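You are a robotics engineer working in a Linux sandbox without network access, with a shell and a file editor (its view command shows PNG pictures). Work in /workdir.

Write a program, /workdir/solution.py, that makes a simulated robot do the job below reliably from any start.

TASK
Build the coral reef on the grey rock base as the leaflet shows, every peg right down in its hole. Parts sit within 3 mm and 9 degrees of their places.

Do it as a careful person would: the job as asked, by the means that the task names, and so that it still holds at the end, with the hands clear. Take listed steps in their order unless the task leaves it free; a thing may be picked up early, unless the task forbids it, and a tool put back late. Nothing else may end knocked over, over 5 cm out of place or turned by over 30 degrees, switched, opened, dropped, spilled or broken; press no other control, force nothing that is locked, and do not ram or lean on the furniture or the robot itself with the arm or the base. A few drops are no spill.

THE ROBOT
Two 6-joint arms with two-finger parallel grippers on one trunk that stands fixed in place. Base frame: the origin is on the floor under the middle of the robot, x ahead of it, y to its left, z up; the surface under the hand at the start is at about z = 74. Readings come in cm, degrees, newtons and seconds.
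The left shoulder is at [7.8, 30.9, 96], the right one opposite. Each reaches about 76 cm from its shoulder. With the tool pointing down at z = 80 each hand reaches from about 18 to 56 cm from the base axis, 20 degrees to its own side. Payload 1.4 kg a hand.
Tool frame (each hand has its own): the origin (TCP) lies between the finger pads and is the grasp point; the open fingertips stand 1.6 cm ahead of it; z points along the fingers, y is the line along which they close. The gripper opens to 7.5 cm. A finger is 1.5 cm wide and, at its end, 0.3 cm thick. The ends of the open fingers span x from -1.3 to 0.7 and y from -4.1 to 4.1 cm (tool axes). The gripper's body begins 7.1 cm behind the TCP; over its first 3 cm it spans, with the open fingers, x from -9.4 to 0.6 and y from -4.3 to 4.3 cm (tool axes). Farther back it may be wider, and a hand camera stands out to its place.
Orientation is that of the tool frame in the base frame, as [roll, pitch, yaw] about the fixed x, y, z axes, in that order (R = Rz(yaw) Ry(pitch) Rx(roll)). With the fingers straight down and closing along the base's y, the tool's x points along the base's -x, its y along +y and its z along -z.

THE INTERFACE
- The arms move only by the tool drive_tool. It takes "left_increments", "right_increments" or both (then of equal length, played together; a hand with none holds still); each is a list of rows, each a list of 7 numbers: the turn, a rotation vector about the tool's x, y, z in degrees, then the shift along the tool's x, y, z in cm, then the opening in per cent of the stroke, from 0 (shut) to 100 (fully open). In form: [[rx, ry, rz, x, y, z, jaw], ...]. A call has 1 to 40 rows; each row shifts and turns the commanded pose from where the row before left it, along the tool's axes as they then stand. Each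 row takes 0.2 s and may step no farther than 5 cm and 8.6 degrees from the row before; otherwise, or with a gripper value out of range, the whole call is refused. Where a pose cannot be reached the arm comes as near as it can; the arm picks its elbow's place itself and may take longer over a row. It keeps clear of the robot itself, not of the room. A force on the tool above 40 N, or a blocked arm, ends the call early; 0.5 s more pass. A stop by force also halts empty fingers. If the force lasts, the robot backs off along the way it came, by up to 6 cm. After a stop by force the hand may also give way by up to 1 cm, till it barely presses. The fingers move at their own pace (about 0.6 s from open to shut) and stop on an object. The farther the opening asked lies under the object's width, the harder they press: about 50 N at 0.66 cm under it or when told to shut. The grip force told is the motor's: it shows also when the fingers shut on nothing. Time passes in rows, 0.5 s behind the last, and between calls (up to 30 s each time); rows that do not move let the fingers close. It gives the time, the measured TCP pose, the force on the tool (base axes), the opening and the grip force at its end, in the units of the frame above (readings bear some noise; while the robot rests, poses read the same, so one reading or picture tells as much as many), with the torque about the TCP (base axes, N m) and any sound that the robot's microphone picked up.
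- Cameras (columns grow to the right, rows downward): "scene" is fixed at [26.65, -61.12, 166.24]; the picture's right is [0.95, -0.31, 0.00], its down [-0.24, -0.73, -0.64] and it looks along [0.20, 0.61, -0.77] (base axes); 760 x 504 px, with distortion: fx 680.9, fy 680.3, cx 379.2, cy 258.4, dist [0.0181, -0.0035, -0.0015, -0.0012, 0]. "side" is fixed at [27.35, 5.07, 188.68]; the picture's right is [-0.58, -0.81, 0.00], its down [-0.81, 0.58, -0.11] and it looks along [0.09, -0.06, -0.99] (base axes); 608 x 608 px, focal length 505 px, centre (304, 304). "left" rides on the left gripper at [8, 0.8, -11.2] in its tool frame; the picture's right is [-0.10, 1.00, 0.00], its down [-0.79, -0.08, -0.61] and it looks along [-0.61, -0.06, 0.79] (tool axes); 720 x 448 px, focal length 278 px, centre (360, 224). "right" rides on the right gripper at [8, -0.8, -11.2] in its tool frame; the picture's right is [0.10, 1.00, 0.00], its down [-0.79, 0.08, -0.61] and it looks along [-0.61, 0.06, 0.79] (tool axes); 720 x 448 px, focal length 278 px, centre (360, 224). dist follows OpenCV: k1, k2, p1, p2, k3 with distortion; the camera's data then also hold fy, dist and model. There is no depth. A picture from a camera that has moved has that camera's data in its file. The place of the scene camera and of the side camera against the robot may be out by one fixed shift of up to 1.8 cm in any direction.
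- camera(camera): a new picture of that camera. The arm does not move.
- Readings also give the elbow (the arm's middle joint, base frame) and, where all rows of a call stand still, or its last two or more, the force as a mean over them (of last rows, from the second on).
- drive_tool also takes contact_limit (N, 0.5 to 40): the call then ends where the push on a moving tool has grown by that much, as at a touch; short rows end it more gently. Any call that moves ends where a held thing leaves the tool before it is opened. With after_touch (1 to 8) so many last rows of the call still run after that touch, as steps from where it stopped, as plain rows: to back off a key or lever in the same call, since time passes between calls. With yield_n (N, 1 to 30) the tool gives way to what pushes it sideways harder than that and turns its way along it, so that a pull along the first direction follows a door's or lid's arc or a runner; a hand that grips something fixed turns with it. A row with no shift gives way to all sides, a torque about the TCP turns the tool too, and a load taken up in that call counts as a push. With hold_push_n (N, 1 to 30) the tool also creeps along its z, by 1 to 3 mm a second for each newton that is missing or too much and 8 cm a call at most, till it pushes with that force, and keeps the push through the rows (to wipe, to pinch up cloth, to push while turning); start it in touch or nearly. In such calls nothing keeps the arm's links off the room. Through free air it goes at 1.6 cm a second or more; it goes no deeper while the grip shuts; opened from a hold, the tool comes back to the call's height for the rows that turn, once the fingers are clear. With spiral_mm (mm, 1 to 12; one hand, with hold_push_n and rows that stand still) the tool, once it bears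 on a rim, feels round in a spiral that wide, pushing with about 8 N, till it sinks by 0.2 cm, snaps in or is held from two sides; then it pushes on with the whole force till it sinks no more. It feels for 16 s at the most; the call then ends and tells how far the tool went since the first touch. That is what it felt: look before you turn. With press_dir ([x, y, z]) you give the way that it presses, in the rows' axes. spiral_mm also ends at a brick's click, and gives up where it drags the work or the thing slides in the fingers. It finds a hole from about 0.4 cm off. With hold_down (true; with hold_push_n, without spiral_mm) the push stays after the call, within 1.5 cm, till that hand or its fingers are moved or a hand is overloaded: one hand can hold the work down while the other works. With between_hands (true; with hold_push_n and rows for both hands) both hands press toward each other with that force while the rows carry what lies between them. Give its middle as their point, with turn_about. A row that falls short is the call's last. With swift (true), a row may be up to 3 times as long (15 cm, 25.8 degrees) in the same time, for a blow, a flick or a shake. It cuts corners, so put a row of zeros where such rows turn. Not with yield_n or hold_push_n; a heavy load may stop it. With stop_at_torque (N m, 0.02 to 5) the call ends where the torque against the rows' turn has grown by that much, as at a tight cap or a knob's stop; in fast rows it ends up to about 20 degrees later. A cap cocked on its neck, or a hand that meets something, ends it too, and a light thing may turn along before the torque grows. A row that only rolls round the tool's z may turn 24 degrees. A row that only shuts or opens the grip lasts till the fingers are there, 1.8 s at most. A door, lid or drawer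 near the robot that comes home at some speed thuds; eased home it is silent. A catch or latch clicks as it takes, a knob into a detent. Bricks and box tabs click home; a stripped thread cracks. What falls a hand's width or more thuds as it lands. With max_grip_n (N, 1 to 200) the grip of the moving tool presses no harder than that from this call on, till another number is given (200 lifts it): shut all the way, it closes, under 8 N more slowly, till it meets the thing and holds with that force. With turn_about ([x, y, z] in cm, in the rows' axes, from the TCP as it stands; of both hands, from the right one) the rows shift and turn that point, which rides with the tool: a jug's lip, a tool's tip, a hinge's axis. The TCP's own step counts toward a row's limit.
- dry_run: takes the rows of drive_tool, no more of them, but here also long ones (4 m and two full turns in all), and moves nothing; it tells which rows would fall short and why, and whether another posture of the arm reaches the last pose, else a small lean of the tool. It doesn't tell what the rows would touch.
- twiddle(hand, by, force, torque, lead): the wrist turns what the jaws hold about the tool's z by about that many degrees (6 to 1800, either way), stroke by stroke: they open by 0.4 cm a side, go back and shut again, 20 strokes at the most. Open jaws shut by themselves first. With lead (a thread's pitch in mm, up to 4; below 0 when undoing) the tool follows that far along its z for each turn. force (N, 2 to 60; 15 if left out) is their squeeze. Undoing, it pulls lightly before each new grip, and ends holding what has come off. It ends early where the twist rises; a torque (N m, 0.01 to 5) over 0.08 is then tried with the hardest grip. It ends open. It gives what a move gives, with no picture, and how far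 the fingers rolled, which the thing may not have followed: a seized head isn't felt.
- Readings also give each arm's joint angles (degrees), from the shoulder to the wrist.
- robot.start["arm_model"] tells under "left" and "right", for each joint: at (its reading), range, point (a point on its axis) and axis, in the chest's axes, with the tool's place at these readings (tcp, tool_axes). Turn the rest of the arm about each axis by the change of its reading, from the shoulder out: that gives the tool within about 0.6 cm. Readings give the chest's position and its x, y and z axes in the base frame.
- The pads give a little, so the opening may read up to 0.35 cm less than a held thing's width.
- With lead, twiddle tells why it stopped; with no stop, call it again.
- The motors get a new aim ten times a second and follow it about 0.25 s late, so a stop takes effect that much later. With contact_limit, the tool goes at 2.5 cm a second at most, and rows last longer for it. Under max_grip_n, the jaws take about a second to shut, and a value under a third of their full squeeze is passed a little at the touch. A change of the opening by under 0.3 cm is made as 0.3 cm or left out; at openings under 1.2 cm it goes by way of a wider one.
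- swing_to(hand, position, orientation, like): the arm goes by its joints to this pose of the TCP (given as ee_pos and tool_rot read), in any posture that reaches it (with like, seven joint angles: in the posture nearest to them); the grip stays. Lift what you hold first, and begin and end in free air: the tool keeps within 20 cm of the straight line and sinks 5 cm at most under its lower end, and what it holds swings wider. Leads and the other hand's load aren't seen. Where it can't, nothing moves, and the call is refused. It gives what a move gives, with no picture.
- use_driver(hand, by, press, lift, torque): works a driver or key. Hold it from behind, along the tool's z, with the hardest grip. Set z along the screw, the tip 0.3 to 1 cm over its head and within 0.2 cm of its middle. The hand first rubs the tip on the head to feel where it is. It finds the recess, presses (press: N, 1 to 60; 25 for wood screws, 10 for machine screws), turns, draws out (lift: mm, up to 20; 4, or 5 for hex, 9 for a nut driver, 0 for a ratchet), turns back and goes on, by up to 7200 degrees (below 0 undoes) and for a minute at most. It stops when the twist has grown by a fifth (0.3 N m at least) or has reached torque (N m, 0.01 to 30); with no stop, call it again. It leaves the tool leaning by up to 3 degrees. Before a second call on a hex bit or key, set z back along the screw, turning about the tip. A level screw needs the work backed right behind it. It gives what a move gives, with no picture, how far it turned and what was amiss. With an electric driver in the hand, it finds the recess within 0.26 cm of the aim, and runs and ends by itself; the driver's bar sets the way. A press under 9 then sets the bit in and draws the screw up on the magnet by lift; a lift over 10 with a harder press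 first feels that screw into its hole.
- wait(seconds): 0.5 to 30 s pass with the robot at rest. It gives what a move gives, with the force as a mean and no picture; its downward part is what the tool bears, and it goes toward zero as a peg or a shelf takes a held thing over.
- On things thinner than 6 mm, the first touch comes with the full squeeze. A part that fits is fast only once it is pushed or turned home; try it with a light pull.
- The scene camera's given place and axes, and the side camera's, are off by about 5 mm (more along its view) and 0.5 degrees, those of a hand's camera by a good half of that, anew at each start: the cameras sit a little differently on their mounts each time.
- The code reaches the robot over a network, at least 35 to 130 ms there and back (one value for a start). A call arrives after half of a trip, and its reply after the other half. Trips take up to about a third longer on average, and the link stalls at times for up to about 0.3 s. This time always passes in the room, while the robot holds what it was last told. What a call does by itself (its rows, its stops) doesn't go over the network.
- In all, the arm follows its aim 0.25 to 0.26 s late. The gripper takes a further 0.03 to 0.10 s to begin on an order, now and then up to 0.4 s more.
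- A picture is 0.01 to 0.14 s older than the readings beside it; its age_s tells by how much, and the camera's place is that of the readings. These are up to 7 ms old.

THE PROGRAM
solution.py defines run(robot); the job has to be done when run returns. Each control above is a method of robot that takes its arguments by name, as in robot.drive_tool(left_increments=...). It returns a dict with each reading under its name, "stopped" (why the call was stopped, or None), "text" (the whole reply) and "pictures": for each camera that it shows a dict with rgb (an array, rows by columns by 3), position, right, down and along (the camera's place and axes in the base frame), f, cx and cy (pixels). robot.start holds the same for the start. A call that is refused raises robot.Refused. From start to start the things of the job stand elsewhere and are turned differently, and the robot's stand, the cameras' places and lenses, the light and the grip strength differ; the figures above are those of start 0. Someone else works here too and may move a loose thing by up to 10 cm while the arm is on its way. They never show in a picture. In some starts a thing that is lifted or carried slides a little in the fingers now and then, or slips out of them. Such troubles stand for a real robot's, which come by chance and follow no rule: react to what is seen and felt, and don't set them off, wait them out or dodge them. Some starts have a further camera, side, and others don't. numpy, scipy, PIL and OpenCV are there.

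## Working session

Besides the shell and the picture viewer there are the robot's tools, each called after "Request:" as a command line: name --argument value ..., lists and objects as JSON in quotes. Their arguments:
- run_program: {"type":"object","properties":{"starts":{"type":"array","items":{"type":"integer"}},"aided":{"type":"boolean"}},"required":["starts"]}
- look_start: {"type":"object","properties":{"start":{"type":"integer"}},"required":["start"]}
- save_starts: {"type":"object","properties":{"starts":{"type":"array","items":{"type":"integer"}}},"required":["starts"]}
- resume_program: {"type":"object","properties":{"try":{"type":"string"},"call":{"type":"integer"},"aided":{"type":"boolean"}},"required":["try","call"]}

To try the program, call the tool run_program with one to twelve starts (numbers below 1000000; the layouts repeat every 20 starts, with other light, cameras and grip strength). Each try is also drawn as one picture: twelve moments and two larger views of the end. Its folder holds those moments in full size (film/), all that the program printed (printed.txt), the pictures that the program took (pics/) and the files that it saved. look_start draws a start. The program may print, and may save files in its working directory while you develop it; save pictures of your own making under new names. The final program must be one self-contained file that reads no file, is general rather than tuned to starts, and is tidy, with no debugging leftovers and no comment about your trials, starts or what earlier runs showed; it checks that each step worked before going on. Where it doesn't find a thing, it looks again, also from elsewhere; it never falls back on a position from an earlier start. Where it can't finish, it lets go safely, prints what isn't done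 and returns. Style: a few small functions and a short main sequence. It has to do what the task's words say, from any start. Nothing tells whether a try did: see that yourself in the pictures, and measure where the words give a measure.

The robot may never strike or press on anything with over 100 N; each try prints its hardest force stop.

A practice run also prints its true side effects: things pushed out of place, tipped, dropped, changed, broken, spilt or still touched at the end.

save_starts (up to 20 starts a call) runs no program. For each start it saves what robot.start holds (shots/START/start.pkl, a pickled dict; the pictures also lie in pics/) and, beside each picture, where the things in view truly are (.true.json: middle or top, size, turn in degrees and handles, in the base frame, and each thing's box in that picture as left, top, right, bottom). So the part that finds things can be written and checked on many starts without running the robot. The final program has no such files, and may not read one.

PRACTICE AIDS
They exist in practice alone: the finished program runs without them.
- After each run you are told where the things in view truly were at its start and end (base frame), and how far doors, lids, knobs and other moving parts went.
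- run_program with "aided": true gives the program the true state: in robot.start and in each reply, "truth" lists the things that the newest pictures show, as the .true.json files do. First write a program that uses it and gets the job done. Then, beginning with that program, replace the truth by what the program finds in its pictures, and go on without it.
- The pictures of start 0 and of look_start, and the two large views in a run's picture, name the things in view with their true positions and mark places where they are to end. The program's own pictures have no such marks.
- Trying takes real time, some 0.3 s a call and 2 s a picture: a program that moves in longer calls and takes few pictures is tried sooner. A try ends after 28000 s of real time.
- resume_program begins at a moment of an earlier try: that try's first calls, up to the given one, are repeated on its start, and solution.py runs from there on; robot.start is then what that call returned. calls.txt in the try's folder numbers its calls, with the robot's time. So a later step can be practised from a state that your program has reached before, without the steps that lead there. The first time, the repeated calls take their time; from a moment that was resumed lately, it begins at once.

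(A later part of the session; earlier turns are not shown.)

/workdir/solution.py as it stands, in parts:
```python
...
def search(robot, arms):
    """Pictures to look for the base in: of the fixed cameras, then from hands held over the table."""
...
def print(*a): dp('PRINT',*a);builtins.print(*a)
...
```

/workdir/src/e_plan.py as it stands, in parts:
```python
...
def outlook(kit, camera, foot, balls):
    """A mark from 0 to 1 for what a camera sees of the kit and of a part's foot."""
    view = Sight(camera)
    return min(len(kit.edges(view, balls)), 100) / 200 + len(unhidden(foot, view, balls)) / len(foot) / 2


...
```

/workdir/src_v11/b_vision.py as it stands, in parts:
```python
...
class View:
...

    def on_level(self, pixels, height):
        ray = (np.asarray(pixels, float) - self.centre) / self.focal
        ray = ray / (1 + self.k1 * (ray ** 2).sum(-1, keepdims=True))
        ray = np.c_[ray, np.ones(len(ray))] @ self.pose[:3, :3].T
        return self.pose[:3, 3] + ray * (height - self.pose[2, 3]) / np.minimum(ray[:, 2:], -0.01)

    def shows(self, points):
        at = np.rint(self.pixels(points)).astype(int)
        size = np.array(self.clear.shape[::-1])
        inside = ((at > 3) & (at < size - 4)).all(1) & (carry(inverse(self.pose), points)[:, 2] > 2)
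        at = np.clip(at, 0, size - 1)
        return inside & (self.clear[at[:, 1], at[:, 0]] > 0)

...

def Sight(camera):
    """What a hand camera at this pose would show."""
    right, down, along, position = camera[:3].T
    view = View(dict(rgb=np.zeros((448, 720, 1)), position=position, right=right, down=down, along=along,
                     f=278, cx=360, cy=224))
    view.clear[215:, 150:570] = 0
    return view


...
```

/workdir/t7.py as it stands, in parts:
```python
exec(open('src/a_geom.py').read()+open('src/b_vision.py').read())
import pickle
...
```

```bash
cd /workdir && grep -E "call|LOSE|PRINT|STOP|down -?[0-9]" runs/022_start78/out.txt | cut -c1-150; grep -E "ledge" -A0 runs/022_start77/out.txt | cut -c1-150
```

```text
cup coral call 15 left [-30.  20.   0.] t 19.4
   down 0.82 64 F [-2.3, 1.0, 4.4] w 2.6 off [0.19 0.   0.2  0.01 0.02 0.85]
   down 0.04 95 F [-1.9, 0.8, 4.4] w 2.59 off [ 0.01 -0.44 -0.29  0.06 -0.02  0.09]
rock pillar call 106 left [-45.  25.   0.] t 126.4
   down -0.06 154 F [-0.4, -0.2, 1.3] w 3.42 off [-0.26  0.09 -0.26  0.01 -0.01 -0.03]
rock pillar call 164 right [30. 40.  0.] t 174.6
LOSE rock pillar
PRINT Setback with the rock pillar: the held thing left the tool.
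rock pillar call 222 left [-45.  25.   0.] t 263.8
PRINT Setback with the rock pillar: it is not to be seen where it should stand.
rock pillar call 236 left [-60.  30.   0.] t 297.8
PRINT Setback with the rock pillar: it is not to be seen where it should stand.
rock pillar call 250 left [-60.  30.   0.] t 314.4
PRINT Setback with the rock pillar: it is not to be seen where it should stand.
PRINT Stopped: the rock pillar could not be built in.
PRINT Not built in: rock pillar, tube sponge, tube sponge, rock ledge, sea fan, staghorn coral, staghorn coral, sea urchin, brain coral, sea anemone, 
rock ledge call 403 left [-90.  40. -15.] t 461.0
--
    spot take rock_ledge 1 True 51 0.91 [-0.05  0.09 -0.01 -0.   -0.01  0.  ]  
--
    spot take rock_ledge 1 True 51 0.91 [-0.06  0.1  -0.04 -0.01 -0.    0.  ]  
--
    spot lift rock_ledge 1 True 47 0.84 [-3.63 -0.91 -3.2   0.09 -0.12 -0.56]  
--
    spot set_down rock_ledge 2 True 68 0.60 [-0.15  0.13 -0.06 -0.02 -0.07 -0.02]  
--
    spot set_down rock_ledge 2 True 84 0.71 [-0.02  0.3   0.03 -0.01 -0.02 -0.01]  
LOSE rock ledge
PRINT Setback with the rock ledge: the held thing left the tool.
rock ledge call 461 left [-90.  35.   0.] t 561.2
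--
    spot take rock_ledge 1 True 42 0.75 [-0.15 -0.03  0.06 -0.   -0.03 -0.01]  
--
    spot take rock_ledge 1 True 47 0.84 [-0.11 -0.02  0.06  0.01 -0.03 -0.01]  
--
    spot lift rock_ledge 1 True 45 0.80 [-0.04  0.28 -0.02 -0.01 -0.01 -0.01]  
--
    spot set_down rock_ledge 2 True 72 0.67 [-0.18 -0.5   0.08  0.02 -0.07 -0.02]  
--
    spot set_down rock_ledge 2 True 79 0.68 [ 0.07  0.1  -0.06 -0.01  0.01 -0.  ]  
--
    spot build rock_ledge 1 True 40 0.71 [-0.08  0.16  0.02  0.   -0.01 -0.01]  
```

```bash
cd /workdir && cat src/[a-z]_*.py > solution.py && python - <<'E'
s=open('solution.py').read().rstrip('\n')+'\n'
open('solution.py','w').write(s)
import ast,re,collections
t=ast.parse(s)
defs=[n.name for n in ast.walk(t) if isinstance(n,(ast.FunctionDef,ast.ClassDef))]
consts=[x.id for n in t.body if isinstance(n,ast.Assign) for tg in n.targets for x in ast.walk(tg) if isinstance(x,ast.Name)]
attrs={x.attr for x in ast.walk(t) if isinstance(x,ast.Attribute) and isinstance(x.ctx,ast.Store)}
loads={x.attr for x in ast.walk(t) if isinstance(x,ast.Attribute) and isinstance(x.ctx,ast.Load)}
print('unused',[d for d in defs+consts if len(re.findall(r'\b'+d+r'\b',s))<2],attrs-loads)
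print(len(s.splitlines()),max(map(len,s.splitlines())))
print([l for l in s.splitlines() if re.search(r'open\(|pickle|truth|debug|start \d|run \d|print\(',l)])
E
cp solution.py clean_v12.py; cp -r src src_v12; md5sum solution.py
```

```text
unused ['run', 'on_level'] set()
1001 119
['            print(f"Setback with the {part.kind}: {why}.")', '        print(f"Stopped: {why}.")', '    print(f"Not built in: {\', \'.join(to_do)}." if to_do else "The reef is built.")']
c514901843953b74509cb8274886f4d6  solution.py
```

Request:
run_program --starts '[80,81,82,83,84,85,86,87,88,89,90,91]'

```text
start 80: the program ran to its end; ended at 992 s after 796 calls; force stops 0; side effects: none; picture: runs/023_start80/film.png
truly, at the start (base frame, cm): rock base middle [49.7, 11.5, 76.6], turned -91.0 degrees; cup coral middle [53.8, 38.9, 77.6], turned -61.0 degrees; tube sponge middle [53.9, 45.9, 79.0], turned -106.0 degrees; tube sponge middle [52.9, -23.1, 79.0], turned -91.0 degrees; staghorn coral middle [45.3, 39.0, 79.1], turned -66.0 degrees; staghorn coral middle [53.0, -16.1, 79.1], turned -76.0 degrees; sea fan middle [44.5, -16.0, 79.1], turned -81.0 degrees; brain coral middle [45.2, 32.0, 77.9], turned -91.0 degrees; sea urchin middle [45.4, 46.0, 77.7], turned -111.0 degrees; sea anemone middle [44.6, -9.0, 77.8], turned -116.0 degrees; plate coral middle [44.5, -23.0, 78.0], turned -71.0 degrees; rock pillar middle [53.7, 31.9, 78.1], turned -76.0 degrees; rock pillar middle [53.1, -9.1, 78.1], turned -121.0 degrees; rock ledge middle [63.9, 11.2, 77.1], turned -91.0 degrees; reef ware board middle [56.4, 11.3, 75.3], turned -91.0 degrees
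truly, at the end (base frame, cm): rock base middle [49.8, 11.5, 76.6], turned -91.0 degrees; cup coral middle [53.0, 11.4, 79.0], turned -91.0 degrees; tube sponge middle [52.4, 23.2, 80.4], turned -91.0 degrees; tube sponge middle [52.0, -0.4, 80.4], turned -92.0 degrees; staghorn coral middle [53.1, 17.4, 86.9], turned -90.0 degrees; staghorn coral middle [53.0, 5.4, 86.9], turned -90.0 degrees; sea fan middle [53.0, 11.4, 86.9], turned -91.0 degrees; brain coral middle [46.1, 20.8, 79.3], turned -91.0 degrees; sea urchin middle [45.3, 14.6, 79.1], turned -90.0 degrees; sea anemone middle [45.3, 8.4, 79.2], turned -91.0 degrees; plate coral middle [45.9, 2.2, 79.4], turned -91.0 degrees; rock pillar middle [53.1, 16.9, 79.5], turned -91.0 degrees; rock pillar middle [52.9, 5.9, 79.5], turned -91.0 degrees; rock ledge middle [53.0, 11.4, 82.7], turned -91.0 degrees; reef ware board middle [56.4, 11.3, 75.3], turned -91.0 degrees
The reef is built.

start 81: the program ran to its end; ended at 986 s after 800 calls; force stops 0; side effects: none; picture: runs/023_start81/film.png
truly, at the start (base frame, cm): rock base middle [50.0, 13.8, 76.6], turned -89.0 degrees; cup coral middle [53.3, 41.3, 77.6], turned -59.0 degrees; tube sponge middle [53.2, 48.3, 79.0], turned -104.0 degrees; tube sponge middle [54.2, -20.7, 79.0], turned -89.0 degrees; staghorn coral middle [44.8, 41.1, 79.1], turned -64.0 degrees; staghorn coral middle [54.1, -13.7, 79.1], turned -74.0 degrees; sea fan middle [45.6, -13.9, 79.1], turned -79.0 degrees; brain coral middle [44.9, 34.1, 77.9], turned -89.0 degrees; sea urchin middle [44.7, 48.1, 77.7], turned -109.0 degrees; sea anemone middle [45.5, -6.9, 77.8], turned -114.0 degrees; plate coral middle [45.8, -20.9, 78.0], turned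 -69.0 degrees; rock pillar middle [53.4, 34.3, 78.1], turned -74.0 degrees; rock pillar middle [54.0, -6.7, 78.1], turned -119.0 degrees; rock ledge middle [64.2, 13.9, 77.1], turned -89.0 degrees
truly, at the end (base frame, cm): rock base middle [50.1, 13.8, 76.6], turned -89.0 degrees; cup coral middle [53.2, 13.8, 79.0], turned -89.0 degrees; tube sponge middle [52.3, 25.5, 80.4], turned -90.0 degrees; tube sponge middle [52.7, 2.0, 80.4], turned -91.0 degrees; staghorn coral middle [53.2, 19.8, 86.9], turned -89.0 degrees; staghorn coral middle [53.5, 7.8, 86.9], turned -90.0 degrees; sea fan middle [53.4, 13.8, 86.9], turned -88.0 degrees; brain coral middle [46.2, 22.9, 79.3], turned -89.0 degrees; sea urchin middle [45.6, 16.7, 79.1], turned -88.0 degrees; sea anemone middle [45.6, 10.6, 79.2], turned -89.0 degrees; plate coral middle [46.4, 4.3, 79.4], turned -91.0 degrees; rock pillar middle [53.2, 19.2, 79.5], turned -90.0 degrees; rock pillar middle [53.4, 8.3, 79.5], turned -90.0 degrees; rock ledge middle [53.3, 13.8, 82.7], turned -89.0 degrees; reef ware board middle [56.7, 13.8, 75.3], turned -89.0 degrees
The reef is built.

start 82: the program ran to its end; ended at 954 s after 786 calls; force stops 0; side effects: none; picture: runs/023_start82/film.png
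truly, at the start (base frame, cm): rock base middle [49.9, 13.5, 76.6], turned -91.0 degrees; cup coral middle [54.1, 40.8, 77.6], turned -61.0 degrees; tube sponge middle [54.3, 47.8, 79.0], turned -106.0 degrees; tube sponge middle [52.9, -21.1, 79.0], turned -91.0 degrees; staghorn coral middle [45.6, 41.0, 79.1], turned -66.0 degrees; staghorn coral middle [53.0, -14.1, 79.1], turned -76.0 degrees; sea fan middle [44.5, -14.0, 79.1], turned -81.0 degrees; brain coral middle [45.5, 34.0, 77.9], turned -91.0 degrees; sea urchin middle [45.8, 48.0, 77.7], turned -111.0 degrees; sea anemone middle [44.6, -7.0, 77.8], turned -116.0 degrees; plate coral middle [44.4, -21.0, 78.0], turned -71.0 degrees; rock pillar middle [54.0, 33.8, 78.1], turned -76.0 degrees; rock pillar middle [53.1, -7.1, 78.1], turned -121.0 degrees; rock ledge middle [64.1, 13.1, 77.1], turned -91.0 degrees
truly, at the end (base frame, cm): rock base middle [49.9, 13.5, 76.6], turned -91.0 degrees; cup coral middle [53.1, 13.4, 79.0], turned -91.0 degrees; tube sponge middle [52.5, 25.2, 80.4], turned -91.0 degrees; tube sponge middle [52.1, 1.6, 80.4], turned -93.0 degrees; staghorn coral middle [53.3, 19.4, 86.9], turned -91.0 degrees; staghorn coral middle [53.1, 7.4, 86.9], turned -92.0 degrees; sea fan middle [53.1, 13.4, 86.9], turned -91.0 degrees; brain coral middle [46.3, 22.8, 79.3], turned -93.0 degrees; sea urchin middle [45.5, 16.6, 79.1], turned -90.0 degrees; sea anemone middle [45.3, 10.5, 79.2], turned -92.0 degrees; plate coral middle [45.9, 4.2, 79.4], turned -91.0 degrees; rock pillar middle [53.2, 18.9, 79.5], turned -91.0 degrees; rock pillar middle [53.0, 7.9, 79.5], turned -91.0 degrees; rock ledge middle [53.2, 13.4, 82.7], turned -91.0 degrees; reef ware board middle [56.6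, 13.3, 75.3], turned -91.0 degrees
The reef is built.

start 83: the program ran to its end; ended at 955 s after 803 calls; force stops 0; side effects: none; picture: runs/023_start83/film.png
truly, at the start (base frame, cm): rock base middle [50.6, 11.9, 76.6], turned -90.0 degrees; cup coral middle [54.2, 39.4, 77.6], turned -60.0 degrees; tube sponge middle [54.2, 46.4, 79.0], turned -105.0 degrees; tube sponge middle [54.4, -22.6, 79.0], turned -90.0 degrees; staghorn coral middle [45.7, 39.3, 79.1], turned -65.0 degrees; staghorn coral middle [54.4, -15.6, 79.1], turned -75.0 degrees; sea fan middle [45.9, -15.7, 79.1], turned -80.0 degrees; brain coral middle [45.7, 32.3, 77.9], turned -90.0 degrees; sea urchin middle [45.7, 46.3, 77.7], turned -110.0 degrees; sea anemone middle [45.9, -8.7, 77.8], turned -115.0 degrees; plate coral middle [45.9, -22.7, 78.0], turned -70.0 degrees; rock pillar middle [54.2, 32.4, 78.1], turned -75.0 degrees; rock pillar middle [54.4, -8.6, 78.1], turned -120.0 degrees; rock ledge middle [64.8, 11.9, 77.1], turned -90.0 degrees
truly, at the end (base frame, cm): rock base middle [50.6, 11.9, 76.6], turned -90.0 degrees; cup coral middle [53.8, 11.9, 79.0], turned -88.0 degrees; tube sponge middle [53.0, 23.6, 80.4], turned -91.0 degrees; tube sponge middle [53.1, 0.1, 80.4], turned -91.0 degrees; staghorn coral middle [53.8, 17.9, 86.9], turned -89.0 degrees; staghorn coral middle [54.0, 5.9, 86.9], turned -91.0 degrees; sea fan middle [53.9, 11.9, 86.9], turned -89.0 degrees; brain coral middle [46.8, 21.1, 79.3], turned -90.0 degrees; sea urchin middle [46.2, 14.9, 79.1], turned -89.0 degrees; sea anemone middle [46.1, 8.8, 79.2], turned -90.0 degrees; plate coral middle [46.9, 2.6, 79.4], turned -90.0 degrees; rock pillar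 middle [53.8, 17.3, 79.5], turned -90.0 degrees; rock pillar middle [53.9, 6.4, 79.5], turned -90.0 degrees; rock ledge middle [53.9, 11.9, 82.7], turned -89.0 degrees; reef ware board middle [57.3, 11.9, 75.3], turned -90.0 degrees
The reef is built.

start 84: the program ran to its end; ended at 943 s after 800 calls; force stops 0; side effects: none; picture: runs/023_start84/film.png
truly, at the start (base frame, cm): rock base middle [50.3, 12.3, 76.6], turned -89.0 degrees; cup coral middle [53.8, 39.8, 77.6], turned -59.0 degrees; tube sponge middle [53.7, 46.8, 79.0], turned -104.0 degrees; tube sponge middle [54.3, -22.2, 79.0], turned -89.0 degrees; staghorn coral middle [45.3, 39.7, 79.1], turned -64.0 degrees; staghorn coral middle [54.3, -15.2, 79.1], turned -74.0 degrees; sea fan middle [45.8, -15.3, 79.1], turned -79.0 degrees; brain coral middle [45.3, 32.7, 77.9], turned -89.0 degrees; sea urchin middle [45.2, 46.7, 77.7], turned -109.0 degrees; sea anemone middle [45.7, -8.3, 77.8], turned -114.0 degrees; plate coral middle [45.9, -22.3, 78.0], turned -69.0 degrees; rock pillar middle [53.8, 32.8, 78.1], turned -74.0 degrees; rock pillar middle [54.2, -8.2, 78.1], turned -119.0 degrees; rock ledge middle [64.5, 12.4, 77.1], turned -89.0 degrees
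truly, at the end (base frame, cm): rock base middle [50.4, 12.3, 76.6], turned -89.0 degrees; cup coral middle [53.6, 12.3, 79.0], turned -88.0 degrees; tube sponge middle [52.7, 24.1, 80.4], turned -91.0 degrees; tube sponge middle [52.9, 0.5, 80.4], turned -91.0 degrees; staghorn coral middle [53.6, 18.3, 86.9], turned -88.0 degrees; staghorn coral middle [53.7, 6.3, 86.9], turned -91.0 degrees; sea fan middle [53.7, 12.3, 86.9], turned -90.0 degrees; brain coral middle [46.5, 21.5, 79.3], turned -89.0 degrees; sea urchin middle [45.9, 15.3, 79.1], turned -88.0 degrees; sea anemone middle [45.9, 9.1, 79.2], turned -91.0 degrees; plate coral middle [46.7, 2.9, 79.4], turned -89.0 degrees; rock pillar middle [53.5, 17.8, 79.5], turned -90.0 degrees; rock pillar middle [53.7, 6.8, 79.5], turned -89.0 degrees; rock ledge middle [53.7, 12.3, 82.7], turned -89.0 degrees; reef ware board middle [57.0, 12.3, 75.3], turned -89.0 degrees
The reef is built.

start 85: the program ran to its end; ended at 948 s after 791 calls; force stops 0; side effects: none; picture: runs/023_start85/film.png
truly, at the start (base frame, cm): rock base middle [49.4, 14.1, 76.6], turned -89.0 degrees; cup coral middle [52.6, 41.6, 77.6], turned -59.0 degrees; tube sponge middle [52.5, 48.6, 79.0], turned -104.0 degrees; tube sponge middle [53.7, -20.4, 79.0], turned -89.0 degrees; staghorn coral middle [44.1, 41.4, 79.1], turned -64.0 degrees; staghorn coral middle [53.6, -13.4, 79.1], turned -74.0 degrees; sea fan middle [45.1, -13.5, 79.1], turned -79.0 degrees; brain coral middle [44.3, 34.4, 77.9], turned -89.0 degrees; sea urchin middle [44.0, 48.4, 77.7], turned -109.0 degrees; sea anemone middle [45.0, -6.5, 77.8], turned -114.0 degrees; plate coral middle [45.3, -20.6, 78.0], turned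 -69.0 degrees; rock pillar middle [52.8, 34.6, 78.1], turned -74.0 degrees; rock pillar middle [53.5, -6.4, 78.1], turned -119.0 degrees; rock ledge middle [63.6, 14.3, 77.1], turned -89.0 degrees
truly, at the end (base frame, cm): rock base middle [49.5, 14.1, 76.6], turned -89.0 degrees; cup coral middle [52.7, 14.1, 79.0], turned -89.0 degrees; tube sponge middle [51.7, 25.8, 80.4], turned -90.0 degrees; tube sponge middle [52.1, 2.3, 80.4], turned -91.0 degrees; staghorn coral middle [52.6, 20.1, 86.9], turned -89.0 degrees; staghorn coral middle [52.9, 8.1, 86.9], turned -91.0 degrees; sea fan middle [52.7, 14.1, 86.9], turned -88.0 degrees; brain coral middle [45.5, 23.3, 79.3], turned -89.0 degrees; sea urchin middle [44.9, 17.1, 79.1], turned -89.0 degrees; sea anemone middle [45.1, 10.9, 79.2], turned -89.0 degrees; plate coral middle [45.9, 4.7, 79.4], turned -89.0 degrees; rock pillar middle [52.6, 19.6, 79.5], turned -89.0 degrees; rock pillar middle [52.8, 8.6, 79.5], turned -89.0 degrees; rock ledge middle [52.7, 14.1, 82.7], turned -89.0 degrees; reef ware board middle [56.1, 14.2, 75.3], turned -89.0 degrees
The reef is built.

start 86: the program ran to its end; ended at 1028 s after 807 calls; force stops 0; side effects: none; picture: runs/023_start86/film.png
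truly, at the start (base frame, cm): rock base middle [49.5, 12.9, 76.6], turned -90.0 degrees; cup coral middle [53.4, 40.3, 77.6], turned -60.0 degrees; tube sponge middle [53.4, 47.3, 79.0], turned -105.0 degrees; tube sponge middle [52.9, -21.7, 79.0], turned -90.0 degrees; staghorn coral middle [44.9, 40.3, 79.1], turned -65.0 degrees; staghorn coral middle [53.0, -14.7, 79.1], turned -75.0 degrees; sea fan middle [44.5, -14.7, 79.1], turned -80.0 degrees; brain coral middle [44.8, 33.3, 77.9], turned -90.0 degrees; sea urchin middle [44.9, 47.3, 77.7], turned -110.0 degrees; sea anemone middle [44.5, -7.7, 77.8], turned -115.0 degrees; plate coral middle [44.5, -21.7, 78.0], turned -70.0 degrees; rock pillar middle [53.3, 33.3, 78.1], turned -75.0 degrees; rock pillar middle [53.0, -7.7, 78.1], turned -120.0 degrees; rock ledge middle [63.7, 12.7, 77.1], turned -90.0 degrees
truly, at the end (base frame, cm): rock base middle [49.5, 12.9, 76.6], turned -90.0 degrees; cup coral middle [52.7, 12.8, 79.0], turned -89.0 degrees; tube sponge middle [52.0, 24.6, 80.4], turned -90.0 degrees; tube sponge middle [51.9, 1.0, 80.4], turned -92.0 degrees; staghorn coral middle [52.8, 18.7, 86.9], turned -90.0 degrees; staghorn coral middle [52.8, 6.8, 86.9], turned -90.0 degrees; sea fan middle [52.8, 12.8, 86.9], turned -90.0 degrees; brain coral middle [45.8, 22.2, 79.3], turned -91.0 degrees; sea urchin middle [45.1, 15.9, 79.1], turned -89.0 degrees; sea anemone middle [45.0, 9.8, 79.2], turned -90.0 degrees; plate coral middle [45.7, 3.5, 79.4], turned -89.0 degrees; rock pillar middle [52.8, 18.3, 79.5], turned -91.0 degrees; rock pillar middle [52.7, 7.3, 79.5], turned -90.0 degrees; rock ledge middle [52.8, 12.8, 82.7], turned -90.0 degrees; reef ware board middle [56.2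, 12.8, 75.3], turned -90.0 degrees
The reef is built.

start 87: the program ran to its end; ended at 944 s after 789 calls; force stops 0; side effects: none; picture: runs/023_start87/film.png
truly, at the start (base frame, cm): rock base middle [49.1, 12.1, 76.6], turned -91.0 degrees; cup coral middle [53.2, 39.4, 77.6], turned -61.0 degrees; tube sponge middle [53.4, 46.4, 79.0], turned -106.0 degrees; tube sponge middle [52.3, -22.6, 79.0], turned -91.0 degrees; staghorn coral middle [44.7, 39.6, 79.1], turned -66.0 degrees; staghorn coral middle [52.4, -15.6, 79.1], turned -76.0 degrees; sea fan middle [43.9, -15.4, 79.1], turned -81.0 degrees; brain coral middle [44.6, 32.6, 77.9], turned -91.0 degrees; sea urchin middle [44.9, 46.6, 77.7], turned -111.0 degrees; sea anemone middle [44.0, -8.4, 77.8], turned -116.0 degrees; plate coral middle [43.8, -22.4, 78.0], turned -71.0 degrees; rock pillar middle [53.1, 32.4, 78.1], turned -76.0 degrees; rock pillar middle [52.5, -8.6, 78.1], turned -121.0 degrees; rock ledge middle [63.3, 11.8, 77.1], turned -91.0 degrees
truly, at the end (base frame, cm): rock base middle [49.2, 12.1, 76.6], turned -91.0 degrees; cup coral middle [52.4, 12.0, 79.0], turned -91.0 degrees; tube sponge middle [51.8, 23.7, 80.4], turned -90.0 degrees; tube sponge middle [51.4, 0.2, 80.4], turned -92.0 degrees; staghorn coral middle [52.5, 17.9, 86.9], turned -90.0 degrees; staghorn coral middle [52.4, 5.9, 86.9], turned -92.0 degrees; sea fan middle [52.5, 11.9, 86.9], turned -91.0 degrees; brain coral middle [45.5, 21.3, 79.3], turned -91.0 degrees; sea urchin middle [44.7, 15.2, 79.1], turned -90.0 degrees; sea anemone middle [44.6, 9.0, 79.2], turned -90.0 degrees; plate coral middle [45.3, 2.8, 79.4], turned -91.0 degrees; rock pillar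 middle [52.5, 17.4, 79.5], turned -91.0 degrees; rock pillar middle [52.3, 6.4, 79.5], turned -91.0 degrees; rock ledge middle [52.4, 11.9, 82.7], turned -91.0 degrees; reef ware board middle [55.8, 11.9, 75.3], turned -91.0 degrees
The reef is built.

start 88: the program ran to its end; ended at 939 s after 804 calls; force stops 0; side effects: none; picture: runs/023_start88/film.png
truly, at the start (base frame, cm): rock base middle [49.8, 14.2, 76.6], turned -89.0 degrees; cup coral middle [53.0, 41.7, 77.6], turned -59.0 degrees; tube sponge middle [52.8, 48.7, 79.0], turned -104.0 degrees; tube sponge middle [54.2, -20.3, 79.0], turned -89.0 degrees; staghorn coral middle [44.5, 41.5, 79.1], turned -64.0 degrees; staghorn coral middle [54.1, -13.3, 79.1], turned -74.0 degrees; sea fan middle [45.6, -13.5, 79.1], turned -79.0 degrees; brain coral middle [44.6, 34.5, 77.9], turned -89.0 degrees; sea urchin middle [44.3, 48.5, 77.7], turned -109.0 degrees; sea anemone middle [45.4, -6.5, 77.8], turned -114.0 degrees; plate coral middle [45.8, -20.5, 78.0], turned -69.0 degrees; rock pillar middle [53.1, 34.7, 78.1], turned -74.0 degrees; rock pillar middle [53.9, -6.3, 78.1], turned -119.0 degrees; rock ledge middle [64.0, 14.4, 77.1], turned -89.0 degrees; reef ware board middle [56.5, 14.3, 75.3], turned -89.0 degrees
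truly, at the end (base frame, cm): rock base middle [49.9, 14.2, 76.6], turned -89.0 degrees; cup coral middle [53.1, 14.2, 79.0], turned -87.0 degrees; tube sponge middle [52.0, 25.9, 80.4], turned -89.0 degrees; tube sponge middle [52.5, 2.4, 80.4], turned -90.0 degrees; staghorn coral middle [53.0, 20.2, 86.9], turned -88.0 degrees; staghorn coral middle [53.3, 8.2, 86.9], turned -89.0 degrees; sea fan middle [53.1, 14.2, 86.9], turned -88.0 degrees; brain coral middle [45.9, 23.3, 79.3], turned -89.0 degrees; sea urchin middle [45.3, 17.1, 79.1], turned -89.0 degrees; sea anemone middle [45.4, 11.0, 79.2], turned -88.0 degrees; plate coral middle [46.3, 4.8, 79.4], turned -89.0 degrees; rock pillar middle [53.0, 19.7, 79.5], turned -89.0 degrees; rock pillar middle [53.2, 8.7, 79.5], turned -88.0 degrees; rock ledge middle [53.1, 14.2, 82.7], turned -88.0 degrees; reef ware board middle [56.5, 14.3, 75.3], turned -89.0 degrees
The reef is built.

start 89: the program ran to its end; ended at 991 s after 787 calls; force stops 0; side effects: none; picture: runs/023_start89/film.png
truly, at the start (base frame, cm): rock base middle [49.7, 12.0, 76.6], turned -91.0 degrees; cup coral middle [53.9, 39.4, 77.6], turned -61.0 degrees; tube sponge middle [54.1, 46.4, 79.0], turned -106.0 degrees; tube sponge middle [52.7, -22.6, 79.0], turned -91.0 degrees; staghorn coral middle [45.4, 39.6, 79.1], turned -66.0 degrees; staghorn coral middle [52.8, -15.6, 79.1], turned -76.0 degrees; sea fan middle [44.3, -15.4, 79.1], turned -81.0 degrees; brain coral middle [45.3, 32.6, 77.9], turned -91.0 degrees; sea urchin middle [45.6, 46.6, 77.7], turned -111.0 degrees; sea anemone middle [44.5, -8.4, 77.8], turned -116.0 degrees; plate coral middle [44.2, -22.4, 78.0], turned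 -71.0 degrees; rock pillar middle [53.8, 32.4, 78.1], turned -76.0 degrees; rock pillar middle [53.0, -8.6, 78.1], turned -121.0 degrees; rock ledge middle [63.9, 11.7, 77.1], turned -91.0 degrees
truly, at the end (base frame, cm): rock base middle [49.7, 12.0, 76.6], turned -91.0 degrees; cup coral middle [52.9, 11.9, 79.0], turned -90.0 degrees; tube sponge middle [52.4, 23.7, 80.4], turned -91.0 degrees; tube sponge middle [51.9, 0.2, 80.4], turned -93.0 degrees; staghorn coral middle [53.0, 17.9, 86.9], turned -90.0 degrees; staghorn coral middle [52.9, 5.9, 86.9], turned -91.0 degrees; sea fan middle [52.9, 11.9, 86.9], turned -90.0 degrees; brain coral middle [46.1, 21.3, 79.3], turned -92.0 degrees; sea urchin middle [45.3, 15.2, 79.1], turned -90.0 degrees; sea anemone middle [45.2, 9.0, 79.2], turned -91.0 degrees; plate coral middle [45.8, 2.8, 79.4], turned -91.0 degrees; rock pillar middle [53.0, 17.4, 79.5], turned -91.0 degrees; rock pillar middle [52.8, 6.4, 79.5], turned -91.0 degrees; rock ledge middle [52.9, 11.9, 82.7], turned -90.0 degrees; reef ware board middle [56.4, 11.8, 75.3], turned -91.0 degrees
The reef is built.

start 90: the program ran to its end; ended at 955 s after 790 calls; force stops 0; side effects: none; picture: runs/023_start90/film.png
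truly, at the start (base frame, cm): rock base middle [49.1, 12.1, 76.6], turned -90.0 degrees; cup coral middle [52.7, 39.6, 77.6], turned -60.0 degrees; tube sponge middle [52.7, 46.6, 79.0], turned -105.0 degrees; tube sponge middle [53.0, -22.4, 79.0], turned -90.0 degrees; staghorn coral middle [44.2, 39.6, 79.1], turned -65.0 degrees; staghorn coral middle [53.0, -15.4, 79.1], turned -75.0 degrees; sea fan middle [44.5, -15.4, 79.1], turned -80.0 degrees; brain coral middle [44.2, 32.6, 77.9], turned -90.0 degrees; sea urchin middle [44.2, 46.6, 77.7], turned -110.0 degrees; sea anemone middle [44.4, -8.4, 77.8], turned -115.0 degrees; plate coral middle [44.5, -22.5, 78.0], turned -70.0 degrees; rock pillar middle [52.7, 32.6, 78.1], turned -75.0 degrees; rock pillar middle [52.9, -8.4, 78.1], turned -120.0 degrees; rock ledge middle [63.3, 12.1, 77.1], turned -90.0 degrees
truly, at the end (base frame, cm): rock base middle [49.2, 12.1, 76.6], turned -90.0 degrees; cup coral middle [52.4, 12.1, 79.0], turned -88.0 degrees; tube sponge middle [51.5, 23.9, 80.4], turned -89.0 degrees; tube sponge middle [51.6, 0.3, 80.4], turned -91.0 degrees; staghorn coral middle [52.3, 18.0, 86.9], turned -88.0 degrees; staghorn coral middle [52.5, 6.1, 86.9], turned -88.0 degrees; sea fan middle [52.4, 12.1, 86.9], turned -89.0 degrees; brain coral middle [45.3, 21.3, 79.3], turned -89.0 degrees; sea urchin middle [44.7, 15.2, 79.1], turned -89.0 degrees; sea anemone middle [44.7, 8.9, 79.2], turned -90.0 degrees; plate coral middle [45.4, 2.8, 79.4], turned -91.0 degrees; rock pillar middle [52.3, 17.6, 79.5], turned -90.0 degrees; rock pillar middle [52.4, 6.6, 79.5], turned -90.0 degrees; rock ledge middle [52.4, 12.1, 82.7], turned -89.0 degrees; reef ware board middle [55.8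, 12.1, 75.3], turned -90.0 degrees
The reef is built.

start 91: the program ran to its end; ended at 960 s after 812 calls; force stops 0; side effects: none; picture: runs/023_start91/film.png
truly, at the start (base frame, cm): rock base middle [49.4, 11.7, 76.6], turned -89.0 degrees; cup coral middle [52.6, 39.3, 77.6], turned -59.0 degrees; tube sponge middle [52.5, 46.3, 79.0], turned -104.0 degrees; tube sponge middle [53.7, -22.7, 79.0], turned -89.0 degrees; staghorn coral middle [44.1, 39.1, 79.1], turned -64.0 degrees; staghorn coral middle [53.6, -15.7, 79.1], turned -74.0 degrees; sea fan middle [45.1, -15.9, 79.1], turned -79.0 degrees; brain coral middle [44.2, 32.1, 77.9], turned -89.0 degrees; sea urchin middle [44.0, 46.1, 77.7], turned -109.0 degrees; sea anemone middle [45.0, -8.9, 77.8], turned -114.0 degrees; plate coral middle [45.2, -22.9, 78.0], turned -69.0 degrees; rock pillar middle [52.7, 32.3, 78.1], turned -74.0 degrees; rock pillar middle [53.4, -8.7, 78.1], turned -119.0 degrees; rock ledge middle [63.6, 11.9, 77.1], turned -89.0 degrees
truly, at the end (base frame, cm): rock base middle [49.4, 11.7, 76.6], turned -89.0 degrees; cup coral middle [52.7, 11.8, 79.0], turned -89.0 degrees; tube sponge middle [51.6, 23.5, 80.4], turned -89.0 degrees; tube sponge middle [52.1, 0.0, 80.4], turned -91.0 degrees; staghorn coral middle [52.6, 17.8, 86.9], turned -89.0 degrees; staghorn coral middle [52.8, 5.8, 86.9], turned -95.0 degrees; sea fan middle [52.7, 11.8, 86.9], turned -90.0 degrees; brain coral middle [45.5, 20.9, 79.3], turned -89.0 degrees; sea urchin middle [44.9, 14.7, 79.1], turned -89.0 degrees; sea anemone middle [45.0, 8.5, 79.2], turned -88.0 degrees; plate coral middle [45.8, 2.3, 79.4], turned -89.0 degrees; rock pillar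 middle [52.6, 17.3, 79.5], turned -89.0 degrees; rock pillar middle [52.8, 6.3, 79.5], turned -89.0 degrees; rock ledge middle [52.7, 11.8, 82.7], turned -89.0 degrees; reef ware board middle [56.1, 11.8, 75.3], turned -89.0 degrees
The reef is built.
```

```bash
cd /workdir && python - <<'E'
import re
def sub(p,a,b):
    s=open(p).read();assert a in s,(p,a);open(p,'w').write(s.replace(a,b))
s=open('src/b_vision.py').read()
a=s.index('    def on_level');b=s.index('    def shows')
open('src/b_vision.py','w').write(s[:a]+s[b:])
sub('src/b_vision.py','def Sight(camera)','def imagined_view(camera)')
sub('src/e_plan.py','Sight(camera)','imagined_view(camera)')
E
cat src/[a-z]_*.py > solution.py && python - <<'E'
s=open('solution.py').read().rstrip('\n')+'\n'
open('solution.py','w').write(s)
import ast,re
t=ast.parse(s)
defs=[n.name for n in ast.walk(t) if isinstance(n,(ast.FunctionDef,ast.ClassDef))]
consts=[x.id for n in t.body if isinstance(n,ast.Assign) for tg in n.targets for x in ast.walk(tg) if isinstance(x,ast.Name)]
print('unused',[d for d in defs+consts if len(re.findall(r'\b'+d+r'\b',s))<2])
for f in ast.walk(t):
    if isinstance(f,ast.FunctionDef):
        st={x.id for x in ast.walk(f) if isinstance(x,ast.Name) and isinstance(x.ctx,ast.Store)}|{a.arg for a in f.args.args}
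        ld={x.id for x in ast.walk(f) if isinstance(x,ast.Name) and isinstance(x.ctx,ast.Load)}
        if st-ld-{'_','self'}: print(f.name,st-ld-{'_','self'})
exec(s);print(len(s.splitlines()),max(map(len,s.splitlines())))
E
diff clean_v12.py solution.py; cp solution.py clean_v13.py; cp -r src src_v13; md5sum solution.py; ls runs/023_start91; grep -n "#" solution.py
```

```text
unused ['run']
995 119
103,108d102
<     def on_level(self, pixels, height):
<         ray = (np.asarray(pixels, float) - self.centre) / self.focal
<         ray = ray / (1 + self.k1 * (ray ** 2).sum(-1, keepdims=True))
<         ray = np.c_[ray, np.ones(len(ray))] @ self.pose[:3, :3].T
<         return self.pose[:3, 3] + ray * (height - self.pose[2, 3]) / np.minimum(ray[:, 2:], -0.01)
< 
144c138
< def Sight(camera):
---
> def imagined_view(camera):
678c672
<     view = Sight(camera)
---
>     view = imagined_view(camera)
ed1d4ba1acea630f2f1ef8402c820af4  solution.py
calls.txt
film
film.png
pics
printed.txt
solution.py
18:# ---------------------------------------------------------------- poses (cm, 4 x 4 matrices)
74:# ---------------------------------------------------------------- fitting outlines to pictures
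75:# An outline is an array with one row a point: place (3), outward direction (3), direction along
76:# the edge (3) and the mix of log red, green and blue that rises outward across the edge (3).
77:# A mix of zeros stands for any change of colour.
220:# ---------------------------------------------------------------- the kit
221:# Board and base have their origin under the base's middle, with x towards the leaflet and z from the floor.
222:# A part has its origin where its peg begins.
231:# kind: peg, height, half depth, half width, height of the fingertips' grip, headings of the hand that suit it
245:# In the leaflet's order: kind, seat in the racks (x, y, turn), place on the base (x, y, height over it)
441:# ---------------------------------------------------------------- the arms
446:# What the readings miss: joint offsets, play, sag under the hand's weight, a shift of the whole arm
624:# ---------------------------------------------------------------- choosing grips, viewpoints and ways
742:# ---------------------------------------------------------------- looking
822:# ---------------------------------------------------------------- fine moves
867:# ---------------------------------------------------------------- the work
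```

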